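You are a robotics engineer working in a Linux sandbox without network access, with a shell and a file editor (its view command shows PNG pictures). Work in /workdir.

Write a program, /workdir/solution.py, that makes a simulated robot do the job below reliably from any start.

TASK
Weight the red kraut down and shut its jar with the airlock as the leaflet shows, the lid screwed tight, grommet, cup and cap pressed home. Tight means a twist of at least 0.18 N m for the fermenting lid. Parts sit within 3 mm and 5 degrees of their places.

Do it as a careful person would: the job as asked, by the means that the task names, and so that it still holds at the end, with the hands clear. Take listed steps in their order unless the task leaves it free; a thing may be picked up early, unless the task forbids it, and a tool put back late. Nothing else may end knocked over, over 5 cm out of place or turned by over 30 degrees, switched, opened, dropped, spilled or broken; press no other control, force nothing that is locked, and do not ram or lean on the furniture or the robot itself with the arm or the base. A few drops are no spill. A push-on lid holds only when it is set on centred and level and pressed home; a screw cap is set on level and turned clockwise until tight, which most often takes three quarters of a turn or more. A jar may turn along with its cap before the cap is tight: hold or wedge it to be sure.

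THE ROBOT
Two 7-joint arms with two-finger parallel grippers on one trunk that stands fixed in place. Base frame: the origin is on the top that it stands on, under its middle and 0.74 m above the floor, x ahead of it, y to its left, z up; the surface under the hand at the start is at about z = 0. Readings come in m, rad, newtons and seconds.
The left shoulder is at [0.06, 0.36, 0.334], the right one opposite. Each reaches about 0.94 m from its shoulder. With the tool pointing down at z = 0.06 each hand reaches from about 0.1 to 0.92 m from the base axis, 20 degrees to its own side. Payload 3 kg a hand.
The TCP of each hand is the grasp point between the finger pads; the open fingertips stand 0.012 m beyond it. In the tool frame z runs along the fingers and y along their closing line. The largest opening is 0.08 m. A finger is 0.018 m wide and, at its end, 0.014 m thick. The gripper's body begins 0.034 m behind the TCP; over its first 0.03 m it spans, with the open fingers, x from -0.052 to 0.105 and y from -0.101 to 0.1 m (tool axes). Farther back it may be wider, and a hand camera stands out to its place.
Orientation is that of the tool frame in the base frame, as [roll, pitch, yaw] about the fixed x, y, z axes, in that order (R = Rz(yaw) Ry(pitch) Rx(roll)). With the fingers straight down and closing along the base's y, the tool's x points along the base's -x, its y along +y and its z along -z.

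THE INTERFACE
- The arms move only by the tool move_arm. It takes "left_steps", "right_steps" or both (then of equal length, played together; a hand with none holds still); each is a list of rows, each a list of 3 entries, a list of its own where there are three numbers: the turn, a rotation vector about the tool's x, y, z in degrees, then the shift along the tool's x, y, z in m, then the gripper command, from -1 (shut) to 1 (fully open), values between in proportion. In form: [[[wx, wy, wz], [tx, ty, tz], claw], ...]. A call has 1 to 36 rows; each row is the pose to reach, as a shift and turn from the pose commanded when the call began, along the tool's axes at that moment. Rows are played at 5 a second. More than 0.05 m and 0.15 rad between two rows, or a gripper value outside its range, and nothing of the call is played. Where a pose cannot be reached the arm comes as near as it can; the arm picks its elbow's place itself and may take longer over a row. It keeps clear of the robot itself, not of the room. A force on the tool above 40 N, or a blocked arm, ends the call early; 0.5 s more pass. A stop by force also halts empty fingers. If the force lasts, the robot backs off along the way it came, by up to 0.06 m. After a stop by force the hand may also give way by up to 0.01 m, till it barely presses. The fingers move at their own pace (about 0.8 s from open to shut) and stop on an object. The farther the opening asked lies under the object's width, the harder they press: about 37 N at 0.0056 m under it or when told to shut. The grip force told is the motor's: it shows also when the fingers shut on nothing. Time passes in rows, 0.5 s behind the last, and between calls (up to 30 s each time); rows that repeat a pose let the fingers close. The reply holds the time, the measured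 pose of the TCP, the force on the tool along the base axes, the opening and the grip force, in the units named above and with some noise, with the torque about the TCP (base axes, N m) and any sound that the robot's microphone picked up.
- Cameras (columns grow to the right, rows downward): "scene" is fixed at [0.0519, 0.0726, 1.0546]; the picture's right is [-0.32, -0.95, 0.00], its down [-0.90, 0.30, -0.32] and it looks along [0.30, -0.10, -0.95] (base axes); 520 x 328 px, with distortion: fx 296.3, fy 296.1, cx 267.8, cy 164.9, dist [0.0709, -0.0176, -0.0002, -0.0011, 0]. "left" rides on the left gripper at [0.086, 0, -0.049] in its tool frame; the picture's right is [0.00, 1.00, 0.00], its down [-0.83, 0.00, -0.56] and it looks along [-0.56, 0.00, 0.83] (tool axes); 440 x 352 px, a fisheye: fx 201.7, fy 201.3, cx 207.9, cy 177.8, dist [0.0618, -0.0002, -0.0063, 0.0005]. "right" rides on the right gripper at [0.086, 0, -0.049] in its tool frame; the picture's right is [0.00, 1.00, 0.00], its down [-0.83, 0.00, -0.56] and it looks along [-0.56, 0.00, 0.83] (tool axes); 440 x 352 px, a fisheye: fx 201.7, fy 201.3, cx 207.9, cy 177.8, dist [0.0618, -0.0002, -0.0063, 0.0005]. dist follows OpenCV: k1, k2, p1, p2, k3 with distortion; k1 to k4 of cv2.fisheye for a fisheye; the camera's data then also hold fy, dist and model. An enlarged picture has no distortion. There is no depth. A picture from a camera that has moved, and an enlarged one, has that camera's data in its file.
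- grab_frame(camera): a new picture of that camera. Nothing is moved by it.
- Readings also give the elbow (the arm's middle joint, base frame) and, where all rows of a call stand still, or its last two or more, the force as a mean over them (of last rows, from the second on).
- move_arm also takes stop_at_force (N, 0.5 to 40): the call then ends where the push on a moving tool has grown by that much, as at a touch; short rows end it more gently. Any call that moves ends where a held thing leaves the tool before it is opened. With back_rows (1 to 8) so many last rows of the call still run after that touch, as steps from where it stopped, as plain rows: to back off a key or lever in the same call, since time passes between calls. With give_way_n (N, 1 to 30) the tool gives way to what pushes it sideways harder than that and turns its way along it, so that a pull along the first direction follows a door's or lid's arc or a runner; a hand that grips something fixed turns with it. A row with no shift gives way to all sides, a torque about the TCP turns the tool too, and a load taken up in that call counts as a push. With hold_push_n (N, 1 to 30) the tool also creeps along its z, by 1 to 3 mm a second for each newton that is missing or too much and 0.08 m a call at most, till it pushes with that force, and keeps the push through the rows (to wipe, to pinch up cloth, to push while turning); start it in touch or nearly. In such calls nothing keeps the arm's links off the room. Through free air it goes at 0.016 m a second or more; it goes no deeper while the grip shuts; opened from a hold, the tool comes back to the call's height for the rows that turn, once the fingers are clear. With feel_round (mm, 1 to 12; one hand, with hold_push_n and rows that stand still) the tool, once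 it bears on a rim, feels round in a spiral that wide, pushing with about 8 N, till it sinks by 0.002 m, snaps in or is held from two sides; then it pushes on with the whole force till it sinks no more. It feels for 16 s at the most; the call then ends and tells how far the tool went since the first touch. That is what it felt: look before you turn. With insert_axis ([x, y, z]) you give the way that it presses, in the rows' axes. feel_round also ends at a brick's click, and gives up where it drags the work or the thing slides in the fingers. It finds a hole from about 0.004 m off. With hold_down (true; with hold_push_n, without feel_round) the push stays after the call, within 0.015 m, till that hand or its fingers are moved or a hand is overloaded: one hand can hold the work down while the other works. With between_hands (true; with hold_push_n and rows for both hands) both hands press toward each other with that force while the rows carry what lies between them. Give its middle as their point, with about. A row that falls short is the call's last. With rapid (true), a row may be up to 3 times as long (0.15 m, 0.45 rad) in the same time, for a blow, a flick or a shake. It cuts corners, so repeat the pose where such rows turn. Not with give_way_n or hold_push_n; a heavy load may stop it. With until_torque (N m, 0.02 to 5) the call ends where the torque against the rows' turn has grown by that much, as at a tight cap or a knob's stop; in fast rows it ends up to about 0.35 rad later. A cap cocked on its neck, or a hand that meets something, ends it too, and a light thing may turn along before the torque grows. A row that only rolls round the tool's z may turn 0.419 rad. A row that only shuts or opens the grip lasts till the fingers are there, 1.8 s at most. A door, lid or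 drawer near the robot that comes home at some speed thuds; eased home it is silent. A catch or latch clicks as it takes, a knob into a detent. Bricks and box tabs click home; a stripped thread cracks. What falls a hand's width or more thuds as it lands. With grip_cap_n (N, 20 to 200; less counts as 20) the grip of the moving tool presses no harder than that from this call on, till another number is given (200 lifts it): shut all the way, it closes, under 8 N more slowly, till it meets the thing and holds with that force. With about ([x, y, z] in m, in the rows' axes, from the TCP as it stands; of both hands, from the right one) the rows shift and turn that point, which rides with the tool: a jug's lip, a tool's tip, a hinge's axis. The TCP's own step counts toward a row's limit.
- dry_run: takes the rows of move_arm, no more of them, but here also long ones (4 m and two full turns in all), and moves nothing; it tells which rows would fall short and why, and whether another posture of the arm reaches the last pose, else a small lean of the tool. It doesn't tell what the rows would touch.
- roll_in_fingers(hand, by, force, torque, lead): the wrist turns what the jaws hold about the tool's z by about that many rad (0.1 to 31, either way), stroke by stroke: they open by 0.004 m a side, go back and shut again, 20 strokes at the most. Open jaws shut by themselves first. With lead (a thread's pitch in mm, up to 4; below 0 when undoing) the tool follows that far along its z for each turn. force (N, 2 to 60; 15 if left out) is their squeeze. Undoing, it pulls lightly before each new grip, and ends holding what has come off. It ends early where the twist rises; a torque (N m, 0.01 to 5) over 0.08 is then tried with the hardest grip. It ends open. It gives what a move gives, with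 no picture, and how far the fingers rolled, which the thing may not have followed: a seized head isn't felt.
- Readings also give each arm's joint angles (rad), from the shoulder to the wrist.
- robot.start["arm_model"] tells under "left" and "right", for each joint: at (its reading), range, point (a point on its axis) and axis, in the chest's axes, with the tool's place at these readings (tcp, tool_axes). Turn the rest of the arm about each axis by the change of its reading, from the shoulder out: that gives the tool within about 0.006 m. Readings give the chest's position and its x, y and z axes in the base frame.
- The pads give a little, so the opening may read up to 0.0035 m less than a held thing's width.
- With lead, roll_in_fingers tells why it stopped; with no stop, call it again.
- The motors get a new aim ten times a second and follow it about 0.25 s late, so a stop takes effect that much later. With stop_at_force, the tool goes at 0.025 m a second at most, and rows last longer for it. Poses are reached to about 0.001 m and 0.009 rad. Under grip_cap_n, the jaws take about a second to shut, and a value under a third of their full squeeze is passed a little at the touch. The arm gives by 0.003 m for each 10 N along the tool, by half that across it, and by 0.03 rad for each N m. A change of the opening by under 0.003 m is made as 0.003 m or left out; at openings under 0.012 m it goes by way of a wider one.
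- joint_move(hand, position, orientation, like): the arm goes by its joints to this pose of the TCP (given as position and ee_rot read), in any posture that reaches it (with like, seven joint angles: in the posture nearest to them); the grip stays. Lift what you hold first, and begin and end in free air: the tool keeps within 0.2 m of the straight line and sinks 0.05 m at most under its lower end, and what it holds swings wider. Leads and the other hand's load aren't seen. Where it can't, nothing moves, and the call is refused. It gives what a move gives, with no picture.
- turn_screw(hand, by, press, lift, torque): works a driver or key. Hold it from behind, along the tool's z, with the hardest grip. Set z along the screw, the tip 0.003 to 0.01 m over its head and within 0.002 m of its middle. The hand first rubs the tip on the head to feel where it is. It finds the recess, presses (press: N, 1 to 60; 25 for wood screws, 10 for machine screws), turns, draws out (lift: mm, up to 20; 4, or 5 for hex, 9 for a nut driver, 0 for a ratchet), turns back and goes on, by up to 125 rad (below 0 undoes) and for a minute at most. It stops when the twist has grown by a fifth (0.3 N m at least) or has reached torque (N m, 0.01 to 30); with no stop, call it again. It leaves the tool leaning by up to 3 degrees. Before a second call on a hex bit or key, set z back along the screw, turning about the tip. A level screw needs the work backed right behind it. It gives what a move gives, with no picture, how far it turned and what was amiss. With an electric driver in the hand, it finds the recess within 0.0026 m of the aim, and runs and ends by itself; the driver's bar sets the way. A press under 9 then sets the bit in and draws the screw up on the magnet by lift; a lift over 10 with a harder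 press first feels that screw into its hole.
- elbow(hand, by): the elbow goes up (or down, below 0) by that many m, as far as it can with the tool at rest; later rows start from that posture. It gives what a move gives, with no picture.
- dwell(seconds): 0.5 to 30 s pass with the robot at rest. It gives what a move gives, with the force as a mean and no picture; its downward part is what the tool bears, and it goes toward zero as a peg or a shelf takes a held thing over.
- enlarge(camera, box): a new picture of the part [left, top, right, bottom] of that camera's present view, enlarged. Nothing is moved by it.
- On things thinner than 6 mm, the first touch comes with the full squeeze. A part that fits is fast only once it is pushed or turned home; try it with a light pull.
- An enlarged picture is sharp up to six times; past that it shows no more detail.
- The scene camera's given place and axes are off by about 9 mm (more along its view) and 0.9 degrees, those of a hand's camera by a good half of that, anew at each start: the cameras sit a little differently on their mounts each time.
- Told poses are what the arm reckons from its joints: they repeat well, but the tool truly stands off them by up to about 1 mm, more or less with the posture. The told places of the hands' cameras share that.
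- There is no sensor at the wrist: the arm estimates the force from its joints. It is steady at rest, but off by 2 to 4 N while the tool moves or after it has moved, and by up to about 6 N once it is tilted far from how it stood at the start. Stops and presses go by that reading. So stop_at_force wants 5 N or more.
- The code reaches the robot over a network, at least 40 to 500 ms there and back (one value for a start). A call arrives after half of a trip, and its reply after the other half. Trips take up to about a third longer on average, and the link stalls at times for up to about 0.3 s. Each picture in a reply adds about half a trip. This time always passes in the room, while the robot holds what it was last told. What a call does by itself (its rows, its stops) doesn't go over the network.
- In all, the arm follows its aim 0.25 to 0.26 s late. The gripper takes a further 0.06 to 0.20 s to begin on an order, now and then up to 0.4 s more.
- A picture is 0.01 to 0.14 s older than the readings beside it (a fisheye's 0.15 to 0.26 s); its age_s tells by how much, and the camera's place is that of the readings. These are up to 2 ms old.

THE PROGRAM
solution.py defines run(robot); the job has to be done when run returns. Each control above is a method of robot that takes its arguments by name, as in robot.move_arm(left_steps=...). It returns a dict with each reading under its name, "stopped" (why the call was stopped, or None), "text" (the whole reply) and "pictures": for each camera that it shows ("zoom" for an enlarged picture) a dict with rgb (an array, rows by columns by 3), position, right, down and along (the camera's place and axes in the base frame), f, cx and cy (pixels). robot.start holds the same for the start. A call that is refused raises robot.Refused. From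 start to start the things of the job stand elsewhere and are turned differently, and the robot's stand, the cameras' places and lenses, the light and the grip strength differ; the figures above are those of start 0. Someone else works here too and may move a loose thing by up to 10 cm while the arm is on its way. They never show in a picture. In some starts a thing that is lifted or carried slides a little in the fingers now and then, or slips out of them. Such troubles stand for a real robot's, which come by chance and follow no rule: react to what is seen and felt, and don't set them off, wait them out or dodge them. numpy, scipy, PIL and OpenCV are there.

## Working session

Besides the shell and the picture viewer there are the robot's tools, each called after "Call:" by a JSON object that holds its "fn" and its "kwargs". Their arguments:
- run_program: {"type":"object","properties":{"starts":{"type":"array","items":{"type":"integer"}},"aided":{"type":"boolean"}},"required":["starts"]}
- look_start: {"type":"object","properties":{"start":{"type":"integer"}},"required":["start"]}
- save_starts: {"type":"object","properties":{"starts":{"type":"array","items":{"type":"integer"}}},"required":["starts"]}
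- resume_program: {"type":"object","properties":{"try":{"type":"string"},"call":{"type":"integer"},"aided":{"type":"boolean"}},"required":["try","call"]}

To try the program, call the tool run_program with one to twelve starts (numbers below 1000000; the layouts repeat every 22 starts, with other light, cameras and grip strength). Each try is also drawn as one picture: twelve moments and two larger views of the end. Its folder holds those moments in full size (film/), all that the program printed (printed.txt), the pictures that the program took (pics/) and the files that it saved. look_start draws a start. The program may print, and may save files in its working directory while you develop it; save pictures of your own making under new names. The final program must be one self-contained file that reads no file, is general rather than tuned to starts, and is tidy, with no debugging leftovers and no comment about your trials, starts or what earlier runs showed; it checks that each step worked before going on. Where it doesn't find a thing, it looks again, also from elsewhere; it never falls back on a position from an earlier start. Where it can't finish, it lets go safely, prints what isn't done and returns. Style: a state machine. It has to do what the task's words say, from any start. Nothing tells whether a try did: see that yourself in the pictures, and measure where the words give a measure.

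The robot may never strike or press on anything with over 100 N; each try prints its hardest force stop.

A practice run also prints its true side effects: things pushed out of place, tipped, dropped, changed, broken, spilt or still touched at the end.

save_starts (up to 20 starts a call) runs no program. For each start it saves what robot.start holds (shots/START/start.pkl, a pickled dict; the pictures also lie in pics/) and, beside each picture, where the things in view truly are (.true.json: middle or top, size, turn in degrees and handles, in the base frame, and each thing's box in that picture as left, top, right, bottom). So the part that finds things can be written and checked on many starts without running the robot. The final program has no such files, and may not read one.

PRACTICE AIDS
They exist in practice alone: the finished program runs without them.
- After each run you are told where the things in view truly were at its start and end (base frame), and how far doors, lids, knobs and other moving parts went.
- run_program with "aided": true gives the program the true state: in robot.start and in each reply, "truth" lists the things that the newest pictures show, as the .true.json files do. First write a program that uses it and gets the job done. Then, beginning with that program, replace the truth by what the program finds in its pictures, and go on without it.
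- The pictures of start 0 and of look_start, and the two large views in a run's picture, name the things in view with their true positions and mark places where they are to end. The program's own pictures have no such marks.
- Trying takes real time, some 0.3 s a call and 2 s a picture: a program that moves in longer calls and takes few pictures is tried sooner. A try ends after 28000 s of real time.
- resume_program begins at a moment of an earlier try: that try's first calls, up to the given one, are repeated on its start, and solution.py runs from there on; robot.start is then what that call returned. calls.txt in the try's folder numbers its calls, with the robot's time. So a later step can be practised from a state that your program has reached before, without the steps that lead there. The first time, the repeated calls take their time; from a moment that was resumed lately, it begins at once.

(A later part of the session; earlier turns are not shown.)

Call:
{"fn": "run_program", "kwargs": {"starts": [0,17,3,14,1,2,4,7,8,10,11,12], "aided": true}}

```text
start 0: the program ran to its end; ended at 812 s after 649 calls; force stops 5, the hardest at 68 N; side effects: none; picture: runs/026_start0/film.png
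truly, at the start (base frame, m): kraut jar middle [0.203, -0.033, 0.061], turned 104.0 degrees; packing disc middle [0.189, 0.237, 0.025], turned -22.0 degrees; pickling weight middle [0.391, 0.299, 0.024], turned 140.0 degrees; jar seal middle [0.381, 0.149, 0.015], turned 173.0 degrees; airlock bell middle [0.321, -0.121, 0.029], turned 38.0 degrees; fermenting lid middle [0.274, -0.221, 0.03], turned 113.0 degrees; rubber grommet middle [0.257, -0.387, 0.01], turned 78.0 degrees; airlock cup middle [0.391, -0.134, 0.028], turned -114.0 degrees; airlock cap middle [0.405, -0.231, 0.023], turned 75.0 degrees; kraut jar leaflet middle [0.57, 0.0, 0.133], turned -90.0 degrees; blue t-shirt middle [0.285, -0.566, 0.028], its own corners (two of the hem, then the upper outer ends) [[0.222, -0.548, 0.002], [0.251, -0.635, 0.002], [0.281, -0.662, 0.001], [0.241, -0.484, 0.001]], the middle of its top edge [0.385, -0.587, 0.002], 20% lying open
truly, at the end (base frame, m): kraut jar middle [0.537, 0.521, 0.058], turned 158.0 degrees; airlock bell middle [0.331, -0.071, 0.01], turned 2.0 degrees; fermenting lid middle [0.563, 0.588, 0.057], turned 159.0 degrees; rubber grommet middle [0.257, -0.387, 0.01], turned 78.0 degrees; airlock cup middle [0.469, -0.049, 0.017], turned 79.0 degrees; airlock cap middle [0.435, -0.208, 0.023], turned 75.0 degrees; kraut jar parts board middle [0.315, 0.23, 0.005], turned -90.0 degrees; blue t-shirt middle [0.285, -0.566, 0.028], its own corners (two of the hem, then the upper outer ends) [[0.222, -0.548, 0.002], [0.251, -0.635, 0.002], [0.281, -0.662, 0.001], [0.241, -0.484, 0.001]], the middle of its top edge [0.385, -0.587, 0.002], 20% lying open; kraut jar leaflet middle [0.59, 0.008, 0.133], turned -87.0 degrees; kraut jar parts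 board middle [0.35, -0.202, 0.015], turned -90.0 degrees
lid: it does not sit as it should
lid: the jar is not found
lid: the jar is not found
lid: the jar is not found
lid: the jar is not found
lid: the left arm was stopped: stopped (left hand): the force on the tool passed its limit at 41 N (the readings are from after the stop); the commanded pose is now the measured one
lid: the jar is not found
lid: the jar is not found
lid: the jar is not found
lid: joint_move was refused: it found no way there; nothing moved
lid: the jar is not found
lid: the jar is not found
lid: the jar is not found
lid: the jar is not found
lid: the jar is not found
Not done: lid, grommet, cup, bell, cap
calls 649 cpu 64

start 17: the program ran to its end; ended at 2096 s after 1292 calls; force stops 1, the hardest at 44 N; side effects: none; picture: runs/026_start17/film.png
truly, at the start (base frame, m): kraut jar middle [0.234, -0.01, 0.061], turned 124.0 degrees; packing disc middle [0.215, 0.145, 0.025], turned -19.0 degrees; pickling weight middle [0.317, 0.328, 0.024], turned 35.0 degrees; jar seal middle [0.346, 0.152, 0.015], turned -97.0 degrees; airlock bell middle [0.441, -0.189, 0.029], turned 80.0 degrees; fermenting lid middle [0.24, -0.2, 0.03], turned -90.0 degrees; rubber grommet middle [0.269, -0.381, 0.01], turned 73.0 degrees; airlock cup middle [0.402, -0.161, 0.028], turned -77.0 degrees; airlock cap middle [0.455, -0.312, 0.023], turned -13.0 degrees; kraut jar leaflet middle [0.583, -0.016, 0.133], turned -91.0 degrees; kraut jar parts board middle [0.315, -0.23, 0.015], turned -90.0 degrees; blue t-shirt middle [0.285, -0.566, 0.028], its own corners (two of the hem, then the upper outer ends) [[0.222, -0.548, 0.002], [0.251, -0.635, 0.002], [0.281, -0.662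, 0.001], [0.241, -0.484, 0.001]], the middle of its top edge [0.385, -0.587, 0.002], 20% lying open; kraut jar parts board middle [0.309, 0.235, 0.005], turned -90.0 degrees
truly, at the end (base frame, m): kraut jar middle [0.26, -0.006, 0.061], turned 109.0 degrees; packing disc middle [0.26, -0.006, 0.103], turned -57.0 degrees; pickling weight middle [0.26, -0.007, 0.106], turned -65.0 degrees; airlock bell middle [0.441, -0.189, 0.029], turned 80.0 degrees; fermenting lid middle [0.26, -0.006, 0.129], turned 145.0 degrees; rubber grommet middle [0.26, -0.006, 0.149], turned -85.0 degrees; airlock cup middle [0.4, -0.162, 0.027], turned -148.0 degrees; airlock cap middle [0.455, -0.312, 0.023], turned -13.0 degrees; blue t-shirt middle [0.285, -0.566, 0.028], its own corners (two of the hem, then the upper outer ends) [[0.222, -0.548, 0.002], [0.251, -0.635, 0.002], [0.281, -0.662, 0.001], [0.241, -0.484, 0.001]], the middle of its top edge [0.385, -0.587, 0.002], 20% lying open; kraut jar parts board middle [0.309, 0.235, 0.005], turned -90.0 degrees; kraut jar parts board middle [0.315, -0.23, 0.015], turned -90.0 degrees
grommet: move_arm was refused: 31 is not a number from 1 to 30
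grommet: move_arm was refused: 31 is not a number from 1 to 30
grommet: it slipped out of the fingers
grommet: move_arm was refused: 31 is not a number from 1 to 30
grommet: move_arm was refused: 31 is not a number from 1 to 30
grommet: no camera can be aimed at the grommet
grommet: no camera can be aimed at the grommet
grommet: it does not sit as it should
grommet: it slipped out of the fingers
grommet: no camera can be aimed at the grommet
grommet: no camera can be aimed at the grommet
grommet: no camera can be aimed at the grommet
grommet: no camera can be aimed at the grommet
grommet: no camera can be aimed at the grommet
Not done: grommet, cup, bell, cap
calls 1292 cpu 275

start 3: the program ran to its end; ended at 1110 s after 706 calls; force stops 1, the hardest at 56 N; side effects: none; picture: runs/026_start3/film.png
truly, at the start (base frame, m): kraut jar middle [0.346, -0.004, 0.061], turned 89.0 degrees; packing disc middle [0.154, 0.239, 0.023], turned -102.0 degrees; pickling weight middle [0.291, 0.327, 0.024], turned 159.0 degrees; jar seal middle [0.349, 0.195, 0.015], turned -156.0 degrees; airlock bell middle [0.376, -0.231, 0.029], turned -143.0 degrees; fermenting lid middle [0.271, -0.177, 0.03], turned -155.0 degrees; rubber grommet middle [0.336, -0.291, 0.02], turned 158.0 degrees; airlock cup middle [0.359, -0.352, 0.024], turned -90.0 degrees; airlock cap middle [0.467, -0.334, 0.019], turned 145.0 degrees; kraut jar leaflet middle [0.587, -0.022, 0.133], turned -89.0 degrees; blue t-shirt middle [0.285, -0.566, 0.028], its own corners (two of the hem, then the upper outer ends) [[0.222, -0.548, 0.002], [0.251, -0.635, 0.002], [0.281, -0.662, 0.001], [0.241, -0.484, 0.001]], the middle of its top edge [0.385, -0.587, 0.002], 20%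 lying open; kraut jar parts board middle [0.315, 0.23, 0.005], turned -90.0 degrees; kraut jar parts board middle [0.315, -0.23, 0.015], turned -90.0 degrees
truly, at the end (base frame, m): kraut jar middle [0.349, -0.006, 0.061], turned 93.0 degrees; packing disc middle [0.349, -0.008, 0.103], turned -58.0 degrees; pickling weight middle [0.35, -0.007, 0.106], turned 154.0 degrees; fermenting lid middle [0.349, -0.006, 0.128], turned 35.0 degrees; rubber grommet middle [0.35, -0.005, 0.148], turned -153.0 degrees; airlock cup middle [0.35, -0.005, 0.174], turned -27.0 degrees; airlock cap middle [0.35, -0.005, 0.204], turned -168.0 degrees; blue t-shirt middle [0.285, -0.566, 0.028], its own corners (two of the hem, then the upper outer ends) [[0.222, -0.548, 0.002], [0.251, -0.635, 0.002], [0.281, -0.662, 0.001], [0.241, -0.484, 0.001]], the middle of its top edge [0.385, -0.587, 0.002], 20% lying open; kraut jar parts board middle [0.315, 0.23, 0.005], turned -90.0 degrees; kraut jar parts board middle [0.315, -0.23, 0.015], turned -90.0 degrees
lid: the left arm was stopped: stopped (left hand): the force on the tool passed its limit at 56 N (the readings are from after the stop); the commanded pose is now the measured one
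Done: the kraut is weighted down and the jar is shut with its airlock.
calls 706 cpu 89

start 14: the program ran to its end; ended at 985 s after 699 calls; force stops 1, the hardest at 63 N; side effects: none; picture: runs/026_start14/film.png
truly, at the start (base frame, m): kraut jar middle [0.257, -0.108, 0.061], turned -90.0 degrees; packing disc middle [0.362, 0.226, 0.025], turned -27.0 degrees; pickling weight middle [0.214, 0.227, 0.024], turned -71.0 degrees; jar seal middle [0.352, 0.036, 0.015], turned 2.0 degrees; airlock bell middle [0.416, -0.237, 0.029], turned 93.0 degrees; fermenting lid middle [0.288, -0.241, 0.03], turned 89.0 degrees; rubber grommet middle [0.285, -0.408, 0.02], turned -123.0 degrees; airlock cup middle [0.569, -0.413, 0.017], turned -177.0 degrees; airlock cap middle [0.361, -0.346, 0.023], turned -146.0 degrees; kraut jar leaflet middle [0.582, -0.16, 0.133], turned -88.0 degrees; kraut jar parts board middle [0.315, -0.33, 0.015], turned -90.0 degrees; kraut jar parts board middle [0.315, 0.13, 0.005], turned -90.0 degrees; blue t-shirt middle [0.285, -0.666, 0.028], its own corners (two of the hem, then the upper outer ends) [[0.222, -0.648, 0.002], [0.251, -0.735, 0.002], [0.281, -0.762, 0.001], [0.241, -0.584, 0.001]], the middle of its top edge [0.385, -0.687, 0.002], 20% lying open
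truly, at the end (base frame, m): kraut jar middle [0.264, -0.122, 0.061], turned -107.0 degrees; airlock bell middle [0.264, -0.122, 0.191], turned 119.0 degrees; fermenting lid middle [0.264, -0.122, 0.128], turned -124.0 degrees; rubber grommet middle [0.264, -0.122, 0.148], turned -94.0 degrees; airlock cup middle [0.264, -0.122, 0.174], turned -82.0 degrees; airlock cap middle [0.264, -0.122, 0.204], turned -146.0 degrees; blue t-shirt middle [0.285, -0.666, 0.028], its own corners (two of the hem, then the upper outer ends) [[0.222, -0.648, 0.002], [0.251, -0.735, 0.002], [0.281, -0.762, 0.001], [0.241, -0.584, 0.001]], the middle of its top edge [0.385, -0.687, 0.002], 20% lying open; kraut jar parts board middle [0.315, -0.33, 0.015], turned -90.0 degrees
lid: the left arm was stopped: stopped (left hand): the force on the tool passed its limit at 63 N (the readings are from after the stop); the commanded pose is now the measured one
Done: the kraut is weighted down and the jar is shut with its airlock.
calls 699 cpu 99

start 1: the program ran to its end; ended at 1298 s after 758 calls; force stops 1, the hardest at 44 N; side effects: none; picture: runs/026_start1/film.png
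truly, at the start (base frame, m): kraut jar middle [0.272, -0.041, 0.061], turned 98.0 degrees; packing disc middle [0.177, 0.197, 0.025], turned 3.0 degrees; pickling weight middle [0.278, 0.356, 0.021], turned 136.0 degrees; jar seal middle [0.376, 0.135, 0.015], turned 152.0 degrees; airlock bell middle [0.283, -0.312, 0.029], turned 122.0 degrees; fermenting lid middle [0.235, -0.216, 0.03], turned -89.0 degrees; rubber grommet middle [0.328, -0.31, 0.02], turned -25.0 degrees; airlock cup middle [0.434, -0.257, 0.028], turned -57.0 degrees; airlock cap middle [0.427, -0.324, 0.023], turned 166.0 degrees; kraut jar leaflet middle [0.582, 0.037, 0.133], turned -87.0 degrees; kraut jar parts board middle [0.311, -0.245, 0.015], turned -89.0 degrees; blue t-shirt middle [0.285, -0.566, 0.028], its own corners (two of the hem, then the upper outer ends) [[0.222, -0.548, 0.002], [0.251, -0.635, 0.002], [0.281, -0.662, 0.001], [0.241, -0.484, 0.001]], the middle of its top edge [0.385, -0.587, 0.002], 20% lying open
truly, at the end (base frame, m): kraut jar middle [0.274, -0.042, 0.061], turned 98.0 degrees; packing disc middle [0.273, -0.042, 0.103], turned 81.0 degrees; pickling weight middle [0.273, -0.042, 0.106], turned -156.0 degrees; airlock bell middle [0.283, -0.312, 0.029], turned 122.0 degrees; fermenting lid middle [0.274, -0.042, 0.128], turned 93.0 degrees; rubber grommet middle [0.274, -0.042, 0.149], turned 68.0 degrees; airlock cup middle [0.431, -0.26, 0.028], turned -139.0 degrees; airlock cap middle [0.427, -0.324, 0.023], turned 166.0 degrees; blue t-shirt middle [0.285, -0.566, 0.028], its own corners (two of the hem, then the upper outer ends) [[0.222, -0.548, 0.002], [0.251, -0.635, 0.002], [0.281, -0.662, 0.001], [0.241, -0.484, 0.001]], the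 middle of its top edge [0.385, -0.587, 0.002], 20% lying open; kraut jar parts board middle [0.311, -0.245, 0.015], turned -89.0 degrees
grommet: it slipped out of the fingers
grommet: it slipped out of the fingers
grommet: it slipped out of the fingers
grommet: it slipped out of the fingers
grommet: it slipped out of the fingers
grommet: move_arm was refused: 31 is not a number from 1 to 30
grommet: move_arm was refused: 31 is not a number from 1 to 30
grommet: it does not sit as it should
grommet: it slipped out of the fingers
grommet: move_arm was refused: 31 is not a number from 1 to 30
grommet: move_arm was refused: 31 is not a number from 1 to 30
grommet: it does not sit as it should
grommet: it slipped out of the fingers
grommet: move_arm was refused: 31 is not a number from 1 to 30
Not done: grommet, cup, bell, cap
calls 758 cpu 173

start 2: the program ran to its end; ended at 2135 s after 1381 calls; force stops 1, the hardest at 46 N; side effects: none; picture: runs/026_start2/film.png
truly, at the start (base frame, m): kraut jar middle [0.204, -0.007, 0.061], turned 174.0 degrees; packing disc middle [0.218, 0.322, 0.025], turned 67.0 degrees; pickling weight middle [0.347, 0.315, 0.024], turned 78.0 degrees; jar seal middle [0.309, 0.186, 0.015], turned 65.0 degrees; airlock bell middle [0.311, -0.355, 0.019], turned 94.0 degrees; fermenting lid middle [0.24, -0.2, 0.03], turned -90.0 degrees; rubber grommet middle [0.432, -0.11, 0.01], turned 85.0 degrees; airlock cup middle [0.334, -0.3, 0.028], turned 104.0 degrees; airlock cap middle [0.369, -0.141, 0.023], turned -9.0 degrees; kraut jar leaflet middle [0.59, 0.001, 0.133], turned -90.0 degrees; kraut jar parts board middle [0.301, 0.228, 0.005], turned -93.0 degrees; kraut jar parts board middle [0.315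, -0.23, 0.015], turned -90.0 degrees
truly, at the end (base frame, m): kraut jar middle [0.206, -0.017, 0.061], turned 160.0 degrees; packing disc middle [0.208, -0.016, 0.103], turned 136.0 degrees; pickling weight middle [0.207, -0.015, 0.106], turned 39.0 degrees; airlock bell middle [0.311, -0.355, 0.019], turned 94.0 degrees; fermenting lid middle [0.206, -0.017, 0.128], turned 102.0 degrees; rubber grommet middle [0.206, -0.017, 0.149], turned 96.0 degrees; airlock cup middle [0.337, -0.299, 0.028], turned 16.0 degrees; airlock cap middle [0.369, -0.141, 0.023], turned -9.0 degrees; blue t-shirt middle [0.285, -0.566, 0.028], its own corners (two of the hem, then the upper outer ends) [[0.222, -0.548, 0.002], [0.251, -0.635, 0.002], [0.281, -0.662, 0.001], [0.241, -0.484, 0.001]], the middle of its top edge [0.385, -0.587, 0.002], 20% lying open; kraut jar parts board middle [0.315, -0.23, 0.015], turned -90.0 degrees
lid: it does not sit as it should
grommet: it does not go down to its seat
grommet: move_arm was refused: 31 is not a number from 1 to 30
grommet: move_arm was refused: 31 is not a number from 1 to 30
grommet: it does not sit as it should
grommet: move_arm was refused: 31 is not a number from 1 to 30
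grommet: move_arm was refused: 31 is not a number from 1 to 30
grommet: it does not sit as it should
grommet: it slipped out of the fingers
grommet: move_arm was refused: 31 is not a number from 1 to 30
grommet: move_arm was refused: 31 is not a number from 1 to 30
grommet: it does not sit as it should
grommet: it slipped out of the fingers
grommet: move_arm was refused: 31 is not a number from 1 to 30
grommet: move_arm was refused: 31 is not a number from 1 to 30
grommet: it does not sit as it should
Not done: grommet, cup, bell, cap
calls 1381 cpu 215

start 4: the program ran to its end; ended at 1115 s after 862 calls; force stops 3, the hardest at 50 N; side effects: none; picture: runs/026_start4/film.png
truly, at the start (base frame, m): kraut jar middle [0.269, -0.009, 0.061], turned -91.0 degrees; packing disc middle [0.152, 0.237, 0.022], turned 100.0 degrees; pickling weight middle [0.284, 0.318, 0.024], turned -6.0 degrees; jar seal middle [0.397, 0.141, 0.015], turned 113.0 degrees; airlock bell middle [0.32, -0.165, 0.029], turned -31.0 degrees; fermenting lid middle [0.236, -0.204, 0.03], turned -89.0 degrees; rubber grommet middle [0.423, -0.201, 0.02], turned 150.0 degrees; airlock cup middle [0.409, -0.262, 0.028], turned 135.0 degrees; airlock cap middle [0.343, -0.31, 0.023], turned -86.0 degrees; kraut jar leaflet middle [0.577, 0.064, 0.133], turned -92.0 degrees; kraut jar parts board middle [0.315, 0.23, 0.005], turned -90.0 degrees
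truly, at the end (base frame, m): kraut jar middle [0.281, -0.008, 0.061], turned -98.0 degrees; airlock bell middle [0.28, -0.008, 0.191], turned -16.0 degrees; fermenting lid middle [0.281, -0.008, 0.128], turned 100.0 degrees; rubber grommet middle [0.281, -0.008, 0.149], turned 131.0 degrees; airlock cup middle [0.281, -0.008, 0.174], turned 9.0 degrees; airlock cap middle [0.281, -0.008, 0.204], turned -81.0 degrees; blue t-shirt middle [0.285, -0.566, 0.028], its own corners (two of the hem, then the upper outer ends) [[0.222, -0.548, 0.002], [0.251, -0.635, 0.002], [0.281, -0.662, 0.001], [0.241, -0.484, 0.001]], the middle of its top edge [0.385, -0.587, 0.002], 20% lying open; kraut jar parts board middle [0.311, -0.233, 0.015], turned -89.0 degrees; kraut jar parts board middle [0.315, 0.23, 0.005], turned -90.0 degrees
Done: the kraut is weighted down and the jar is shut with its airlock.
calls 862 cpu 92

start 7: the program ran to its end; ended at 1064 s after 626 calls; force stops 0; side effects: none; picture: runs/026_start7/film.png
truly, at the start (base frame, m): kraut jar middle [0.312, 0.011, 0.061], turned 165.0 degrees; packing disc middle [0.191, 0.287, 0.025], turned 105.0 degrees; pickling weight middle [0.155, 0.182, 0.022], turned -93.0 degrees; jar seal middle [0.339, 0.224, 0.015], turned 116.0 degrees; airlock bell middle [0.447, -0.154, 0.029], turned 75.0 degrees; fermenting lid middle [0.24, -0.2, 0.03], turned -90.0 degrees; rubber grommet middle [0.344, -0.322, 0.02], turned -167.0 degrees; airlock cup middle [0.359, -0.21, 0.028], turned -47.0 degrees; airlock cap middle [0.457, -0.264, 0.023], turned -52.0 degrees; kraut jar leaflet middle [0.57, 0.0, 0.133], turned -90.0 degrees; kraut jar parts board middle [0.315, 0.23, 0.005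], turned -90.0 degrees
truly, at the end (base frame, m): kraut jar middle [0.312, 0.01, 0.061], turned 165.0 degrees; packing disc middle [0.312, 0.01, 0.103], turned 136.0 degrees; pickling weight middle [0.312, 0.009, 0.106], turned -88.0 degrees; airlock bell middle [0.312, 0.009, 0.191], turned 90.0 degrees; fermenting lid middle [0.312, 0.01, 0.128], turned 97.0 degrees; rubber grommet middle [0.312, 0.01, 0.149], turned -121.0 degrees; airlock cup middle [0.312, 0.01, 0.174], turned -66.0 degrees; airlock cap middle [0.312, 0.01, 0.204], turned -22.0 degrees; blue t-shirt middle [0.285, -0.566, 0.028], its own corners (two of the hem, then the upper outer ends) [[0.222, -0.548, 0.002], [0.251, -0.635, 0.002], [0.281, -0.662, 0.001], [0.241, -0.484, 0.001]], the middle of its top edge [0.385, -0.587, 0.002], 20% lying open; kraut jar parts board middle [0.315, 0.23, 0.005], turned -90.0 degrees; kraut jar parts board middle [0.315, -0.23, 0.015], turned -90.0 degrees
Done: the kraut is weighted down and the jar is shut with its airlock.
calls 626 cpu 98

start 8: the program ran to its end; ended at 1106 s after 822 calls; force stops 2, the hardest at 49 N; side effects: none; picture: runs/026_start8/film.png
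truly, at the start (base frame, m): kraut jar middle [0.207, -0.015, 0.061], turned -155.0 degrees; packing disc middle [0.166, 0.241, 0.025], turned -66.0 degrees; pickling weight middle [0.327, 0.345, 0.022], turned -170.0 degrees; jar seal middle [0.352, 0.154, 0.015], turned -37.0 degrees; airlock bell middle [0.322, -0.175, 0.029], turned 170.0 degrees; fermenting lid middle [0.24, -0.2, 0.03], turned -90.0 degrees; rubber grommet middle [0.324, -0.26, 0.02], turned -19.0 degrees; airlock cup middle [0.387, -0.24, 0.028], turned -67.0 degrees; airlock cap middle [0.439, -0.319, 0.023], turned 94.0 degrees; kraut jar leaflet middle [0.586, 0.017, 0.133], turned -90.0 degrees; kraut jar parts board middle [0.305, 0.228, 0.005], turned -92.0 degrees; kraut jar parts board middle [0.315, -0.23, 0.015], turned -90.0 degrees
truly, at the end (base frame, m): kraut jar middle [0.223, -0.02, 0.061], turned -179.0 degrees; packing disc middle [0.223, -0.02, 0.103], turned -24.0 degrees; pickling weight middle [0.223, -0.02, 0.106], turned -3.0 degrees; airlock bell middle [0.223, -0.021, 0.191], turned -161.0 degrees; fermenting lid middle [0.223, -0.02, 0.128], turned 107.0 degrees; rubber grommet middle [0.223, -0.02, 0.149], turned 6.0 degrees; airlock cup middle [0.223, -0.02, 0.174], turned -51.0 degrees; airlock cap middle [0.223, -0.02, 0.204], turned 129.0 degrees; blue t-shirt middle [0.285, -0.566, 0.028], its own corners (two of the hem, then the upper outer ends) [[0.222, -0.548, 0.002], [0.251, -0.635, 0.002], [0.281, -0.662, 0.001], [0.241, -0.484, 0.001]], the middle of its top edge [0.385, -0.587, 0.002], 20% lying open; kraut jar parts board middle [0.315, -0.23, 0.015], turned -90.0 degrees; kraut jar parts board middle [0.305, 0.228, 0.005], turned -92.0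 degrees
Done: the kraut is weighted down and the jar is shut with its airlock.
calls 822 cpu 86

start 10: the program ran to its end; ended at 1104 s after 852 calls; force stops 0; side effects: none; picture: runs/026_start10/film.png
truly, at the start (base frame, m): kraut jar middle [0.346, 0.018, 0.061], turned -3.0 degrees; packing disc middle [0.268, 0.175, 0.025], turned 12.0 degrees; pickling weight middle [0.268, 0.338, 0.024], turned 159.0 degrees; jar seal middle [0.386, 0.226, 0.015], turned 14.0 degrees; airlock bell middle [0.432, -0.202, 0.029], turned -15.0 degrees; fermenting lid middle [0.257, -0.137, 0.03], turned 79.0 degrees; rubber grommet middle [0.322, -0.353, 0.01], turned 144.0 degrees; airlock cup middle [0.258, -0.298, 0.028], turned -56.0 degrees; airlock cap middle [0.346, -0.261, 0.023], turned -23.0 degrees; kraut jar leaflet middle [0.588, 0.03, 0.133], turned -91.0 degrees; kraut jar parts board middle [0.315, -0.23, 0.015], turned -90.0 degrees; blue t-shirt middle [0.285, -0.566, 0.028], its own corners (two of the hem, then the upper outer ends) [[0.222, -0.548, 0.002], [0.251, -0.635, 0.002], [0.281, -0.662, 0.001], [0.241, -0.484, 0.001]], the middle of its top edge [0.385, -0.587, 0.002], 20% lying open
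truly, at the end (base frame, m): kraut jar middle [0.364, 0.017, 0.061], turned 18.0 degrees; packing disc middle [0.363, 0.016, 0.103], turned -1.0 degrees; pickling weight middle [0.363, 0.017, 0.106], turned -128.0 degrees; airlock bell middle [0.364, 0.017, 0.191], turned -15.0 degrees; fermenting lid middle [0.364, 0.017, 0.128], turned -15.0 degrees; rubber grommet middle [0.364, 0.017, 0.148], turned 83.0 degrees; airlock cup middle [0.364, 0.017, 0.174], turned -43.0 degrees; airlock cap middle [0.364, 0.017, 0.204], turned 17.0 degrees; blue t-shirt middle [0.285, -0.566, 0.028], its own corners (two of the hem, then the upper outer ends) [[0.222, -0.548, 0.002], [0.251, -0.635, 0.002], [0.281, -0.662, 0.001], [0.241, -0.484, 0.001]], the middle of its top edge [0.385, -0.587, 0.002], 20% lying open; kraut jar parts board middle [0.315, 0.23, 0.005], turned -90.0 degrees; kraut jar parts board middle [0.315, -0.23, 0.015], turned -90.0 degrees
packing disc: it slipped out of the fingers
lid: it slipped out of the fingers
lid: it is not where it was set
Done: the kraut is weighted down and the jar is shut with its airlock.
calls 852 cpu 99

start 11: the program ran to its end; ended at 1392 s after 986 calls; force stops 1, the hardest at 46 N; side effects: none; picture: runs/026_start11/film.png
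truly, at the start (base frame, m): kraut jar middle [0.282, 0.018, 0.061], turned -77.0 degrees; pickling weight middle [0.269, 0.216, 0.024], turned -113.0 degrees; jar seal middle [0.403, 0.301, 0.015], turned -116.0 degrees; airlock bell middle [0.381, -0.302, 0.029], turned 114.0 degrees; fermenting lid middle [0.276, -0.141, 0.03], turned 159.0 degrees; rubber grommet middle [0.356, -0.248, 0.02], turned 104.0 degrees; airlock cup middle [0.419, -0.168, 0.028], turned 43.0 degrees; airlock cap middle [0.411, -0.106, 0.018], turned -77.0 degrees; kraut jar leaflet middle [0.589, 0.011, 0.133], turned -89.0 degrees; kraut jar parts board middle [0.315, -0.23, 0.015], turned -90.0 degrees; blue t-shirt middle [0.285, -0.566, 0.028], its own corners (two of the hem, then the upper outer ends) [[0.222, -0.548, 0.002], [0.251, -0.635, 0.002], [0.281, -0.662, 0.001], [0.241, -0.484, 0.001]], the middle of its top edge [0.385, -0.587, 0.002], 20% lying open
truly, at the end (base frame, m): kraut jar middle [0.309, 0.024, 0.061], turned -99.0 degrees; packing disc middle [0.31, 0.024, 0.103], turned -127.0 degrees; pickling weight middle [0.309, 0.024, 0.106], turned -155.0 degrees; fermenting lid middle [0.309, 0.024, 0.128], turned 13.0 degrees; rubber grommet middle [0.309, 0.025, 0.148], turned 155.0 degrees; airlock cup middle [0.309, 0.025, 0.174], turned -8.0 degrees; airlock cap middle [0.309, 0.025, 0.204], turned -68.0 degrees; blue t-shirt middle [0.285, -0.566, 0.028], its own corners (two of the hem, then the upper outer ends) [[0.222, -0.548, 0.002], [0.251, -0.635, 0.002], [0.281, -0.662, 0.001], [0.241, -0.484, 0.001]], the middle of its top edge [0.385, -0.587, 0.002], 20% lying open; kraut jar parts board middle [0.315, 0.23, 0.005], turned -90.0 degrees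; kraut jar parts board middle [0.315, -0.23, 0.015], turned -90.0 degrees
packing disc: it is no longer where it was
lid: it is not where it was set
Done: the kraut is weighted down and the jar is shut with its airlock.
calls 986 cpu 93

start 12: the program ran to its end; ended at 1261 s after 920 calls; force stops 0; side effects: none; picture: runs/026_start12/film.png
truly, at the start (base frame, m): kraut jar middle [0.275, 0.05, 0.061], turned -90.0 degrees; packing disc middle [0.216, 0.181, 0.025], turned -116.0 degrees; pickling weight middle [0.344, 0.352, 0.024], turned -159.0 degrees; jar seal middle [0.395, 0.24, 0.015], turned -90.0 degrees; airlock bell middle [0.417, -0.217, 0.029], turned -114.0 degrees; fermenting lid middle [0.24, -0.15, 0.03], turned -90.0 degrees; rubber grommet middle [0.353, -0.243, 0.02], turned -30.0 degrees; airlock cup middle [0.363, -0.188, 0.028], turned -79.0 degrees; airlock cap middle [0.379, -0.075, 0.023], turned 91.0 degrees; kraut jar leaflet middle [0.584, 0.06, 0.133], turned -89.0 degrees; kraut jar parts board middle [0.315, -0.18, 0.015], turned -90.0 degrees; kraut jar parts board middle [0.315, 0.28, 0.005], turned -90.0 degrees
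truly, at the end (base frame, m): kraut jar middle [0.265, 0.041, 0.061], turned -85.0 degrees; packing disc middle [0.264, 0.041, 0.103], turned -143.0 degrees; pickling weight middle [0.264, 0.041, 0.106], turned -87.0 degrees; airlock bell middle [0.264, 0.043, 0.191], turned -108.0 degrees; fermenting lid middle [0.265, 0.041, 0.128], turned 85.0 degrees; rubber grommet middle [0.265, 0.041, 0.148], turned -114.0 degrees; airlock cup middle [0.265, 0.041, 0.174], turned -41.0 degrees; airlock cap middle [0.265, 0.041, 0.204], turned 124.0 degrees; blue t-shirt middle [0.285, -0.516, 0.028], its own corners (two of the hem, then the upper outer ends) [[0.222, -0.498, 0.002], [0.251, -0.585, 0.002], [0.281, -0.612, 0.001], [0.241, -0.434, 0.001]], the middle of its top edge [0.385, -0.537, 0.002], 20% lying open; kraut jar parts board middle [0.315, 0.28, 0.005], turned -90.0 degrees
lid: the fingers did not close on it
grommet: the fingers did not close on it
cap: the fingers met something on the way
cap: the fingers met something on the way
cap: the fingers met something on the way
Done: the kraut is weighted down and the jar is shut with its airlock.
calls 920 cpu 116
```

```bash
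cd /workdir; cat > sq <<'EOF'
#!/bin/bash
# sq: squeeze a log on stdin
sed -e 's/stopped in row \([0-9]*\) ([a-z]* hand): the force on the tool changed by as much as was asked.*/TOUCH r\1/' -e 's/stopped in row \([0-9]*\) ([a-z]* hand): the torque grew.*/TORQUE r\1/' -e 's/(the readings are.*//' -e 's/; the commanded pose is now.*//' -e 's/ dq [0-9.]* q\[[^]]*\]//' -e 's/position=\[[^]]*\] //' -e 's/\[ *-*0\. *-*0\. *-*0\. *\] //g' -e 's/until_torque=0.27 //' -e 's/  */ /g' | grep -v "^ truth" | cut -c1-${1:-170}
EOF
chmod +x sq; awk '/== screw/{f=1} f' runs/026_start8/log.txt | head -75 | ./sq
```

```text
== screw lid cpu49 
 #255 t341 l join -> [206.7 -14.9 197. ] F[-0.1 0.2 1.3] Tz0.14 w79.6 g0 
 F45 measure lid v[65] foot [206.5 -15.3 115.2] tilt 0.2 moved [-0. -0.4 -0.2] 0.1deg q0.79 o0.89 err [-0.4 -0.3 0.2] tilt 0 
 #259 t344 l move 3r c62 -> [206.6 -14.9 197. ] F[-0.1 0.2 1.3] Tz0.12 w61.5 g0 
 #260 t345 l move 1r [-0.2 0.3 24. ] c62 -> [206.2 -15.3 173.4] F[-0.1 -0.6 0.7] Tz0.03 w61.5 g0 
 #262 t349 l move 12r [ 0. 0. 34.] c62 stop_at_force=6 -> [206.6 -15.6 147.1] F[-0.6 1.2 2. ] Tz0.14 w61.5 g0 TOUCH r11
 #263 t351 l move 3r c62 -> [206.6 -15.6 147.1] F[-0.7 1.6 2. ] Tz0.13 w61.5 g0 
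 #264 t351 l move 1r [-0. -0. -9.] c62 -> [206.5 -15.2 156.3] F[-0.9 1.7 -0.7] Tz-0.14 w61.5 g0 
 #265 t353 l move 5r [ -0. -0. -92.4] c62 -> [206.6 -15.2 156.3] F[-0.4 1.6 0.3] Tz-0.17 w61.5 g0 
 #266 t355 l move 5r [-0. 0. 14.] c62 stop_at_force=5 -> [206.5 -15.7 147. ] F[-0.7 2.5 1.6] Tz0.14 w61.5 g0 TOUCH r5
 #267 t356 l move 3r c0 grip_cap_n=40 -> [206.7 -15.6 147.1] F[-0.5 2. 1.8] Tz0.11 w46.6 g36 
 #269 t358 l move 1r [-0. 0. 3.4] c0 -> [206.7 -15.7 147. ] F[-2. 5.5 10.7] Tz0.09 w46.6 g36 
 #271 t360 l move 1r [-0. 0. 1.] c0 -> [206.7 -15.7 147. ] F[-2.5 6.8 13.8] Tz0.12 w46.6 g36 
 #272 t369 l move 35r [ 0. 0. 87.] [0. 0. 1.] c0 -> [206.5 -15.5 145.9] F[-1.3 5.5 12.1] Tz0.13 w46.6 g35 
 #274 t371 l move 1r [0. 0. 1.] c0 -> [206.5 -15.5 145.9] F[-1.6 6.5 14.9] Tz0.11 w46.4 g36 
 #276 t380 l move 35r [ 0. 0. 87.] [0. 0. 1.] c0 -> [206.3 -15. 144.7] F[-3.2 6.6 15.3] Tz0.19 w46.4 g36 
 #279 t392 l move 35r [ 0. 0. 87.] [0. 0. 1.] c0 -> [207.2 -15.3 143.9] F[-2.2 6.3 17.6] Tz0.06 w46.4 g36 
 #282 t396 l move 35r [ 0. 0. 87.] [0. 0. 1.] c0 -> [207.2 -15.5 144.1] F[ 2. 7. 15.1] Tz-0.02 w46.4 g35 left hand out of reach, approached as far as the arm can: row 6 (
 #285 t399 l move 35r [ 0. 0. 87.] [0. 0. 1.] c0 -> [207.2 -15.5 144. ] F[ 1.4 4.5 16. ] Tz-0.05 w46.4 g35 left hand out of reach, approached as far as the arm can: row 2
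 #288 t402 l move 35r [ 0. 0. 87.] [0. 0. 1.] c0 -> [207.2 -15.6 144. ] F[ 1. 4. 16.] Tz-0.08 w46.4 g36 left hand out of reach, approached as far as the arm can: row 2 (r
 #291 t406 l move 35r [ 0. 0. 87.] [0. 0. 1.] c0 -> [207.2 -15.6 144. ] F[-1.5 4.2 16. ] Tz-0.05 w46.4 g36 left hand out of reach, approached as far as the arm can: row 2
 #294 t409 l move 35r [ 0. 0. 87.] [0. 0. 1.] c0 -> [207.2 -15.6 144. ] F[-1.3 4. 16.1] Tz-0.07 w46.4 g36 left hand out of reach, approached as far as the arm can: row 2 
 #297 t412 l move 35r [ 0. 0. 87.] [0. 0. 1.] c0 -> [207.3 -15.6 144. ] F[-4. 4.4 18.6] Tz-0.06 w46.4 g35 left hand out of reach, approached as far as the arm can: row 2 
 #300 t416 l move 35r [ 0. 0. 87.] [0. 0. 1.] c0 -> [207.3 -15.6 144. ] F[-3.9 4.3 18.7] Tz-0.08 w46.4 g36 left hand out of reach, approached as far as the arm can: row 2
 #303 t419 l move 35r [ 0. 0. 87.] [0. 0. 1.] c0 -> [207.4 -15.7 144. ] F[-5.6 9.1 19.7] Tz-0.13 w46.4 g35 left hand out of reach, approached as far as the arm can: row 2
 #305 t421 l move 1r [-0. 0. -0.8] c0 -> [207.4 -15.8 144. ] F[-6.4 7.8 20. ] Tz-0.14 w46.4 g35 
 #307 t423 l move 1r [-0. 0. -0.7] c0 -> [207.4 -15.8 144. ] F[-5.4 4.1 16.7] Tz-0.10 w46.4 g35 
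 #308 t424 l move 35r [ 0. 0. 87.] [0. 0. 1.] c0 -> [207.4 -15.8 144. ] F[-1.4 6. 17. ] Tz-0.13 w46.4 g36 left hand out of reach, approached as far as the arm can: row 2 
 #311 t427 l move 35r [ 0. 0. 87.] [0. 0. 1.] c0 -> [207.4 -16. 143.9] F[ 0.7 9.8 17.4] Tz0.09 w46.4 g35 left hand out of reach, approached as far as the arm can: row 2 (
 #314 t430 l move 35r [ 0. 0. 87.] [0. 0. 1.] c0 -> [207.4 -16.2 143.9] F[-1.9 10.2 17.6] Tz0.06 w46.4 g36 left hand out of reach, approached as far as the arm can: row 2
 #317 t434 l move 35r [ 0. 0. 87.] [0. 0. 1.] c0 -> [207.4 -16.2 143.9] F[-1.8 9.8 17.4] Tz0.05 w46.4 g35 left hand out of reach, approached as far as the arm can: row 2 
 #320 t437 l move 35r [ 0. 0. 87.] [0. 0. 1.] c0 -> [207.5 -16.3 143.9] F[-4.6 6.2 19.7] Tz0.08 w46.4 g35 left hand out of reach, approached as far as the arm can: row 2 
 #322 t439 l move 1r [ 0. 0. -0.9] c0 -> [207.5 -16.3 143.9] F[-4.6 6.5 17. ] Tz0.10 w46.4 g35 
 #324 t441 l move 35r [ 0. 0. 87.] [0. 0. 1.] c0 -> [207.5 -16.4 143.9] F[-4.7 9.3 16.7] Tz0.04 w46.4 g36 left hand out of reach, approached as far as the arm can: row 2 
 #327 t444 l move 35r [ 0. 0. 87.] [0. 0. 1.] c0 -> [207.6 -16.4 143.9] F[-7.5 5.4 16. ] Tz0.08 w46.4 g35 left hand out of reach, approached as far as the arm can: row 2 
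 #330 t448 l move 35r [ 0. 0. 87.] [0. 0. 1.] c0 -> [207.7 -16.5 143.9] F[-7.3 5.4 18.7] Tz0.07 w46.4 g36 left hand out of reach, approached as far as the arm can: row 2 
 #333 t451 l move 35r [ 0. 0. 87.] [0. 0. 1.] c0 -> [207.9 -16.4 144. ] F[-10. 5.4 18.7] Tz0.08 w46.4 g36 left hand out of reach, approached as far as the arm can: row 2 
 #336 t454 l move 35r [ 0. 0. 87.] [0. 0. 1.] c0 -> [208. -16.4 144. ] F[-9.6 5.2 18.6] Tz0.07 w46.4 g36 left hand out of reach, approached as far as the arm can: row 2 (
 #339 t458 l move 35r [ 0. 0. 87.] [0. 0. 1.] c0 -> [208.1 -16.5 144. ] F[-9.7 5.5 18.8] Tz0.02 w46.4 g36 left hand out of reach, approached as far as the arm can: row 2 
 #342 t461 l move 35r [ 0. 0. 87.] [0. 0. 1.] c0 -> [208.3 -16.5 144. ] F[-12.2 5.8 21.5] Tz0.03 w46.4 g35 left hand out of reach, approached as far as the arm can: row 2
 #344 t463 l move 1r [-0. 0. -1.3] c0 -> [208.6 -16.4 144. ] F[-12.2 5.6 18.7] Tz0.04 w46.4 g36 
 #346 t465 l move 35r [ 0. 0. 87.] [0. 0. 1.] c0 -> [208.9 -16.5 144.1] F[-11.2 6.3 18.6] Tz-0.02 w46.4 g36 left hand out of reach, approached as far as the arm can: row 
 #349 t468 l move 35r [ 0. 0. 87.] [0. 0. 1.] c0 -> [209.3 -16.4 144.4] F[-11.2 6.4 18.8] Tz-0.01 w46.4 g36 left hand out of reach, approached as far as the arm can: row 
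 #352 t472 l move 35r [ 0. 0. 87.] [0. 0. 1.] c0 -> [209.9 -16.5 144.3] F[-12.6 8.3 21.5] Tz-0.05 w46.4 g36 left hand out of reach, approached as far as the arm can: row 
 #354 t474 l move 1r [-0. -0. -1.4] c0 -> [210.9 -16.6 144.6] F[-12.2 8.3 16.8] Tz-0.07 w46.4 g36 
 #356 t476 l move 35r [ 0. 0. 87.] [0. 0. 1.] c0 -> [211.2 -16.4 144.6] F[-11.1 9. 16.9] Tz-0.07 w46.4 g35 left hand out of reach, approached as far as the arm can: row 2
 #359 t479 l move 1r [-0. 0. -0.6] c0 -> [211.8 -16.2 144.5] F[-10.5 9.7 16.8] Tz-0.07 w46.4 g36 
 #360 t480 l move 35r [ 0. 0. 87.] [0. 0. 1.] c0 -> [211.9 -16. 144.7] F[-9.6 10. 16.9] Tz-0.06 w46.4 g35 left hand out of reach, approached as far as the arm can: row 2 
 #363 t483 l move 35r [ 0. 0. 87.] [0. 0. 1.] c0 -> [212.2 -15.7 144.5] F[-3. 12.3 15.4] Tz-0.08 w46.4 g35 left hand out of reach, approached as far as the arm can: row 2
 #366 t486 l move 35r [ 0. 0. 87.] [0. 0. 1.] c0 -> [212.5 -16.6 144.8] F[ 0.8 12. 16.4] Tz-0.13 w46.4 g36 left hand out of reach, approached as far as the arm can: row 2
 #367 t489 l move 3r c62 -> [212.8 -15.5 144.5] F[-1.1 1.9 -0.5] Tz0.02 w62.6 g0 
 #368 t490 l move 3r [ -0. -0. -40.] c62 -> [210.7 -18.6 178.6] F[-0.4 0.5 0.5] Tz-0.15 w62.6 g0 
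 #369 t492 l move 3r c80 -> [210.8 -18.6 178.3] F[-0.5 0.5 0.3] Tz-0.16 w80.0 g0 
== check lid cpu49 
 #370 t493 l join -> [301.5 24.8 359. ] F[-0.8 1. 0.5] Tz-0.17 w80.0 g0 
 #371 t495 l join -> [271.6 32.7 433.9] F[ 1.2 1.6 -1. ] Tz-0.16 w80.0 g0 
 #372 t498 l join -> [182.2 -26.7 219.4] F[ 0.1 -0.2 1.1] Tz0.12 w80.0 g0 
 #376 t502 l join -> [195.4 -28.5 219.1] F[-0.3 0.6 -0.2] Tz-0.03 w80.0 g0 
 #377 t504 l join -> [213.6 -32.9 221.9] F[-0.9 1.4 -0.9] Tz-0.08 w80.0 g0 
 F46 measure lid v[66, 68] foot [212.5 -15.4 112.3] tilt 0.2 moved [ 6. -0.1 -3.1] 0.2deg q0.87 o0.96 err [-0.4 -0.4 0.3] tilt 0 
 F47 measure jar v[67, 69] foot [212.5 -16.4 0. ] tilt 0.2 moved [ 6. -0.1 0. ] 0.2deg q0.60 o0.00 err [-0.4 -1.7 0. ] tilt 0 
 SITS lid True above seat 3.3 off jar [-0. 1.] tilt 0.2
== screw lid cpu50 
 #381 t508 l join -> [212.3 -15.4 193.7] F[-0.5 0.7 1.1] Tz0.06 w80.0 g0 
 F48 measure lid v[70] foot [212.8 -15.2 112.2] tilt 0.1 moved [ 0.4 0.2 -0.1] 0.1deg q0.83 o0.96 err [-0.1 -0.2 0.2] tilt 0 
 #385 t511 l move 3r c62 -> [212.4 -15.6 193.7] F[-0.4 0.6 1.1] Tz0.06 w61.9 g0 
 #386 t512 l move 1r [ 0. -0.4 24. ] c62 -> [212.9 -15.2 170.2] F[0.5 0.8 1.5] Tz-0.01 w61.9 g0 
 #388 t516 l move 12r [ 0. -0. 34.] c62 stop_at_force=6 -> [213. -15.5 144.1] F[-0.1 1.9 1.3] Tz0.21 w61.9 g0 TOUCH r11
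 #389 t517 l move 3r c62 -> [213. -15.5 144.2] F[0. 1.8 1. ] Tz0.21 w61.9 g0 
 #390 t518 l move 1r [-0. 0. -9.] c62 -> [212.9 -15.4 152.7] F[ 0. 0.6 -0.8] Tz-0.14 w61.9 g0 
 #391 t518 l move 1r [-0. -0. -2.4] c62 -> [213. -15.4 152.6] F[-0.2 1. -0.3] Tz-0.13 w61.9 g0 
 #392 t520 l move 5r [ 0. -0. 14.] c62 stop_at_force=5 -> [213.1 -15.5 144. ] F[-1.3 -0.2 -1. ] Tz0.01 w61.9 g0 TOUCH r5
 #393 t522 l move 3r c0 grip_cap_n=40 -> [213.2 -15.5 144. ] F[-1.1 0.1 -1.1] Tz0.04 w46.8 g37 
 #395 t524 l move 1r [ 0. -0. 4.1] c0 -> [213.2 -15.6 144. ] F[-3.2 4.3 10.4] Tz0.04 w46.8 g36 
 #397 t526 l move 1r [ 0. -0. 1.] c0 -> [213.2 -15.6 144. ] F[-3.7 5.4 13.2] Tz0.01 w46.8 g36 
```

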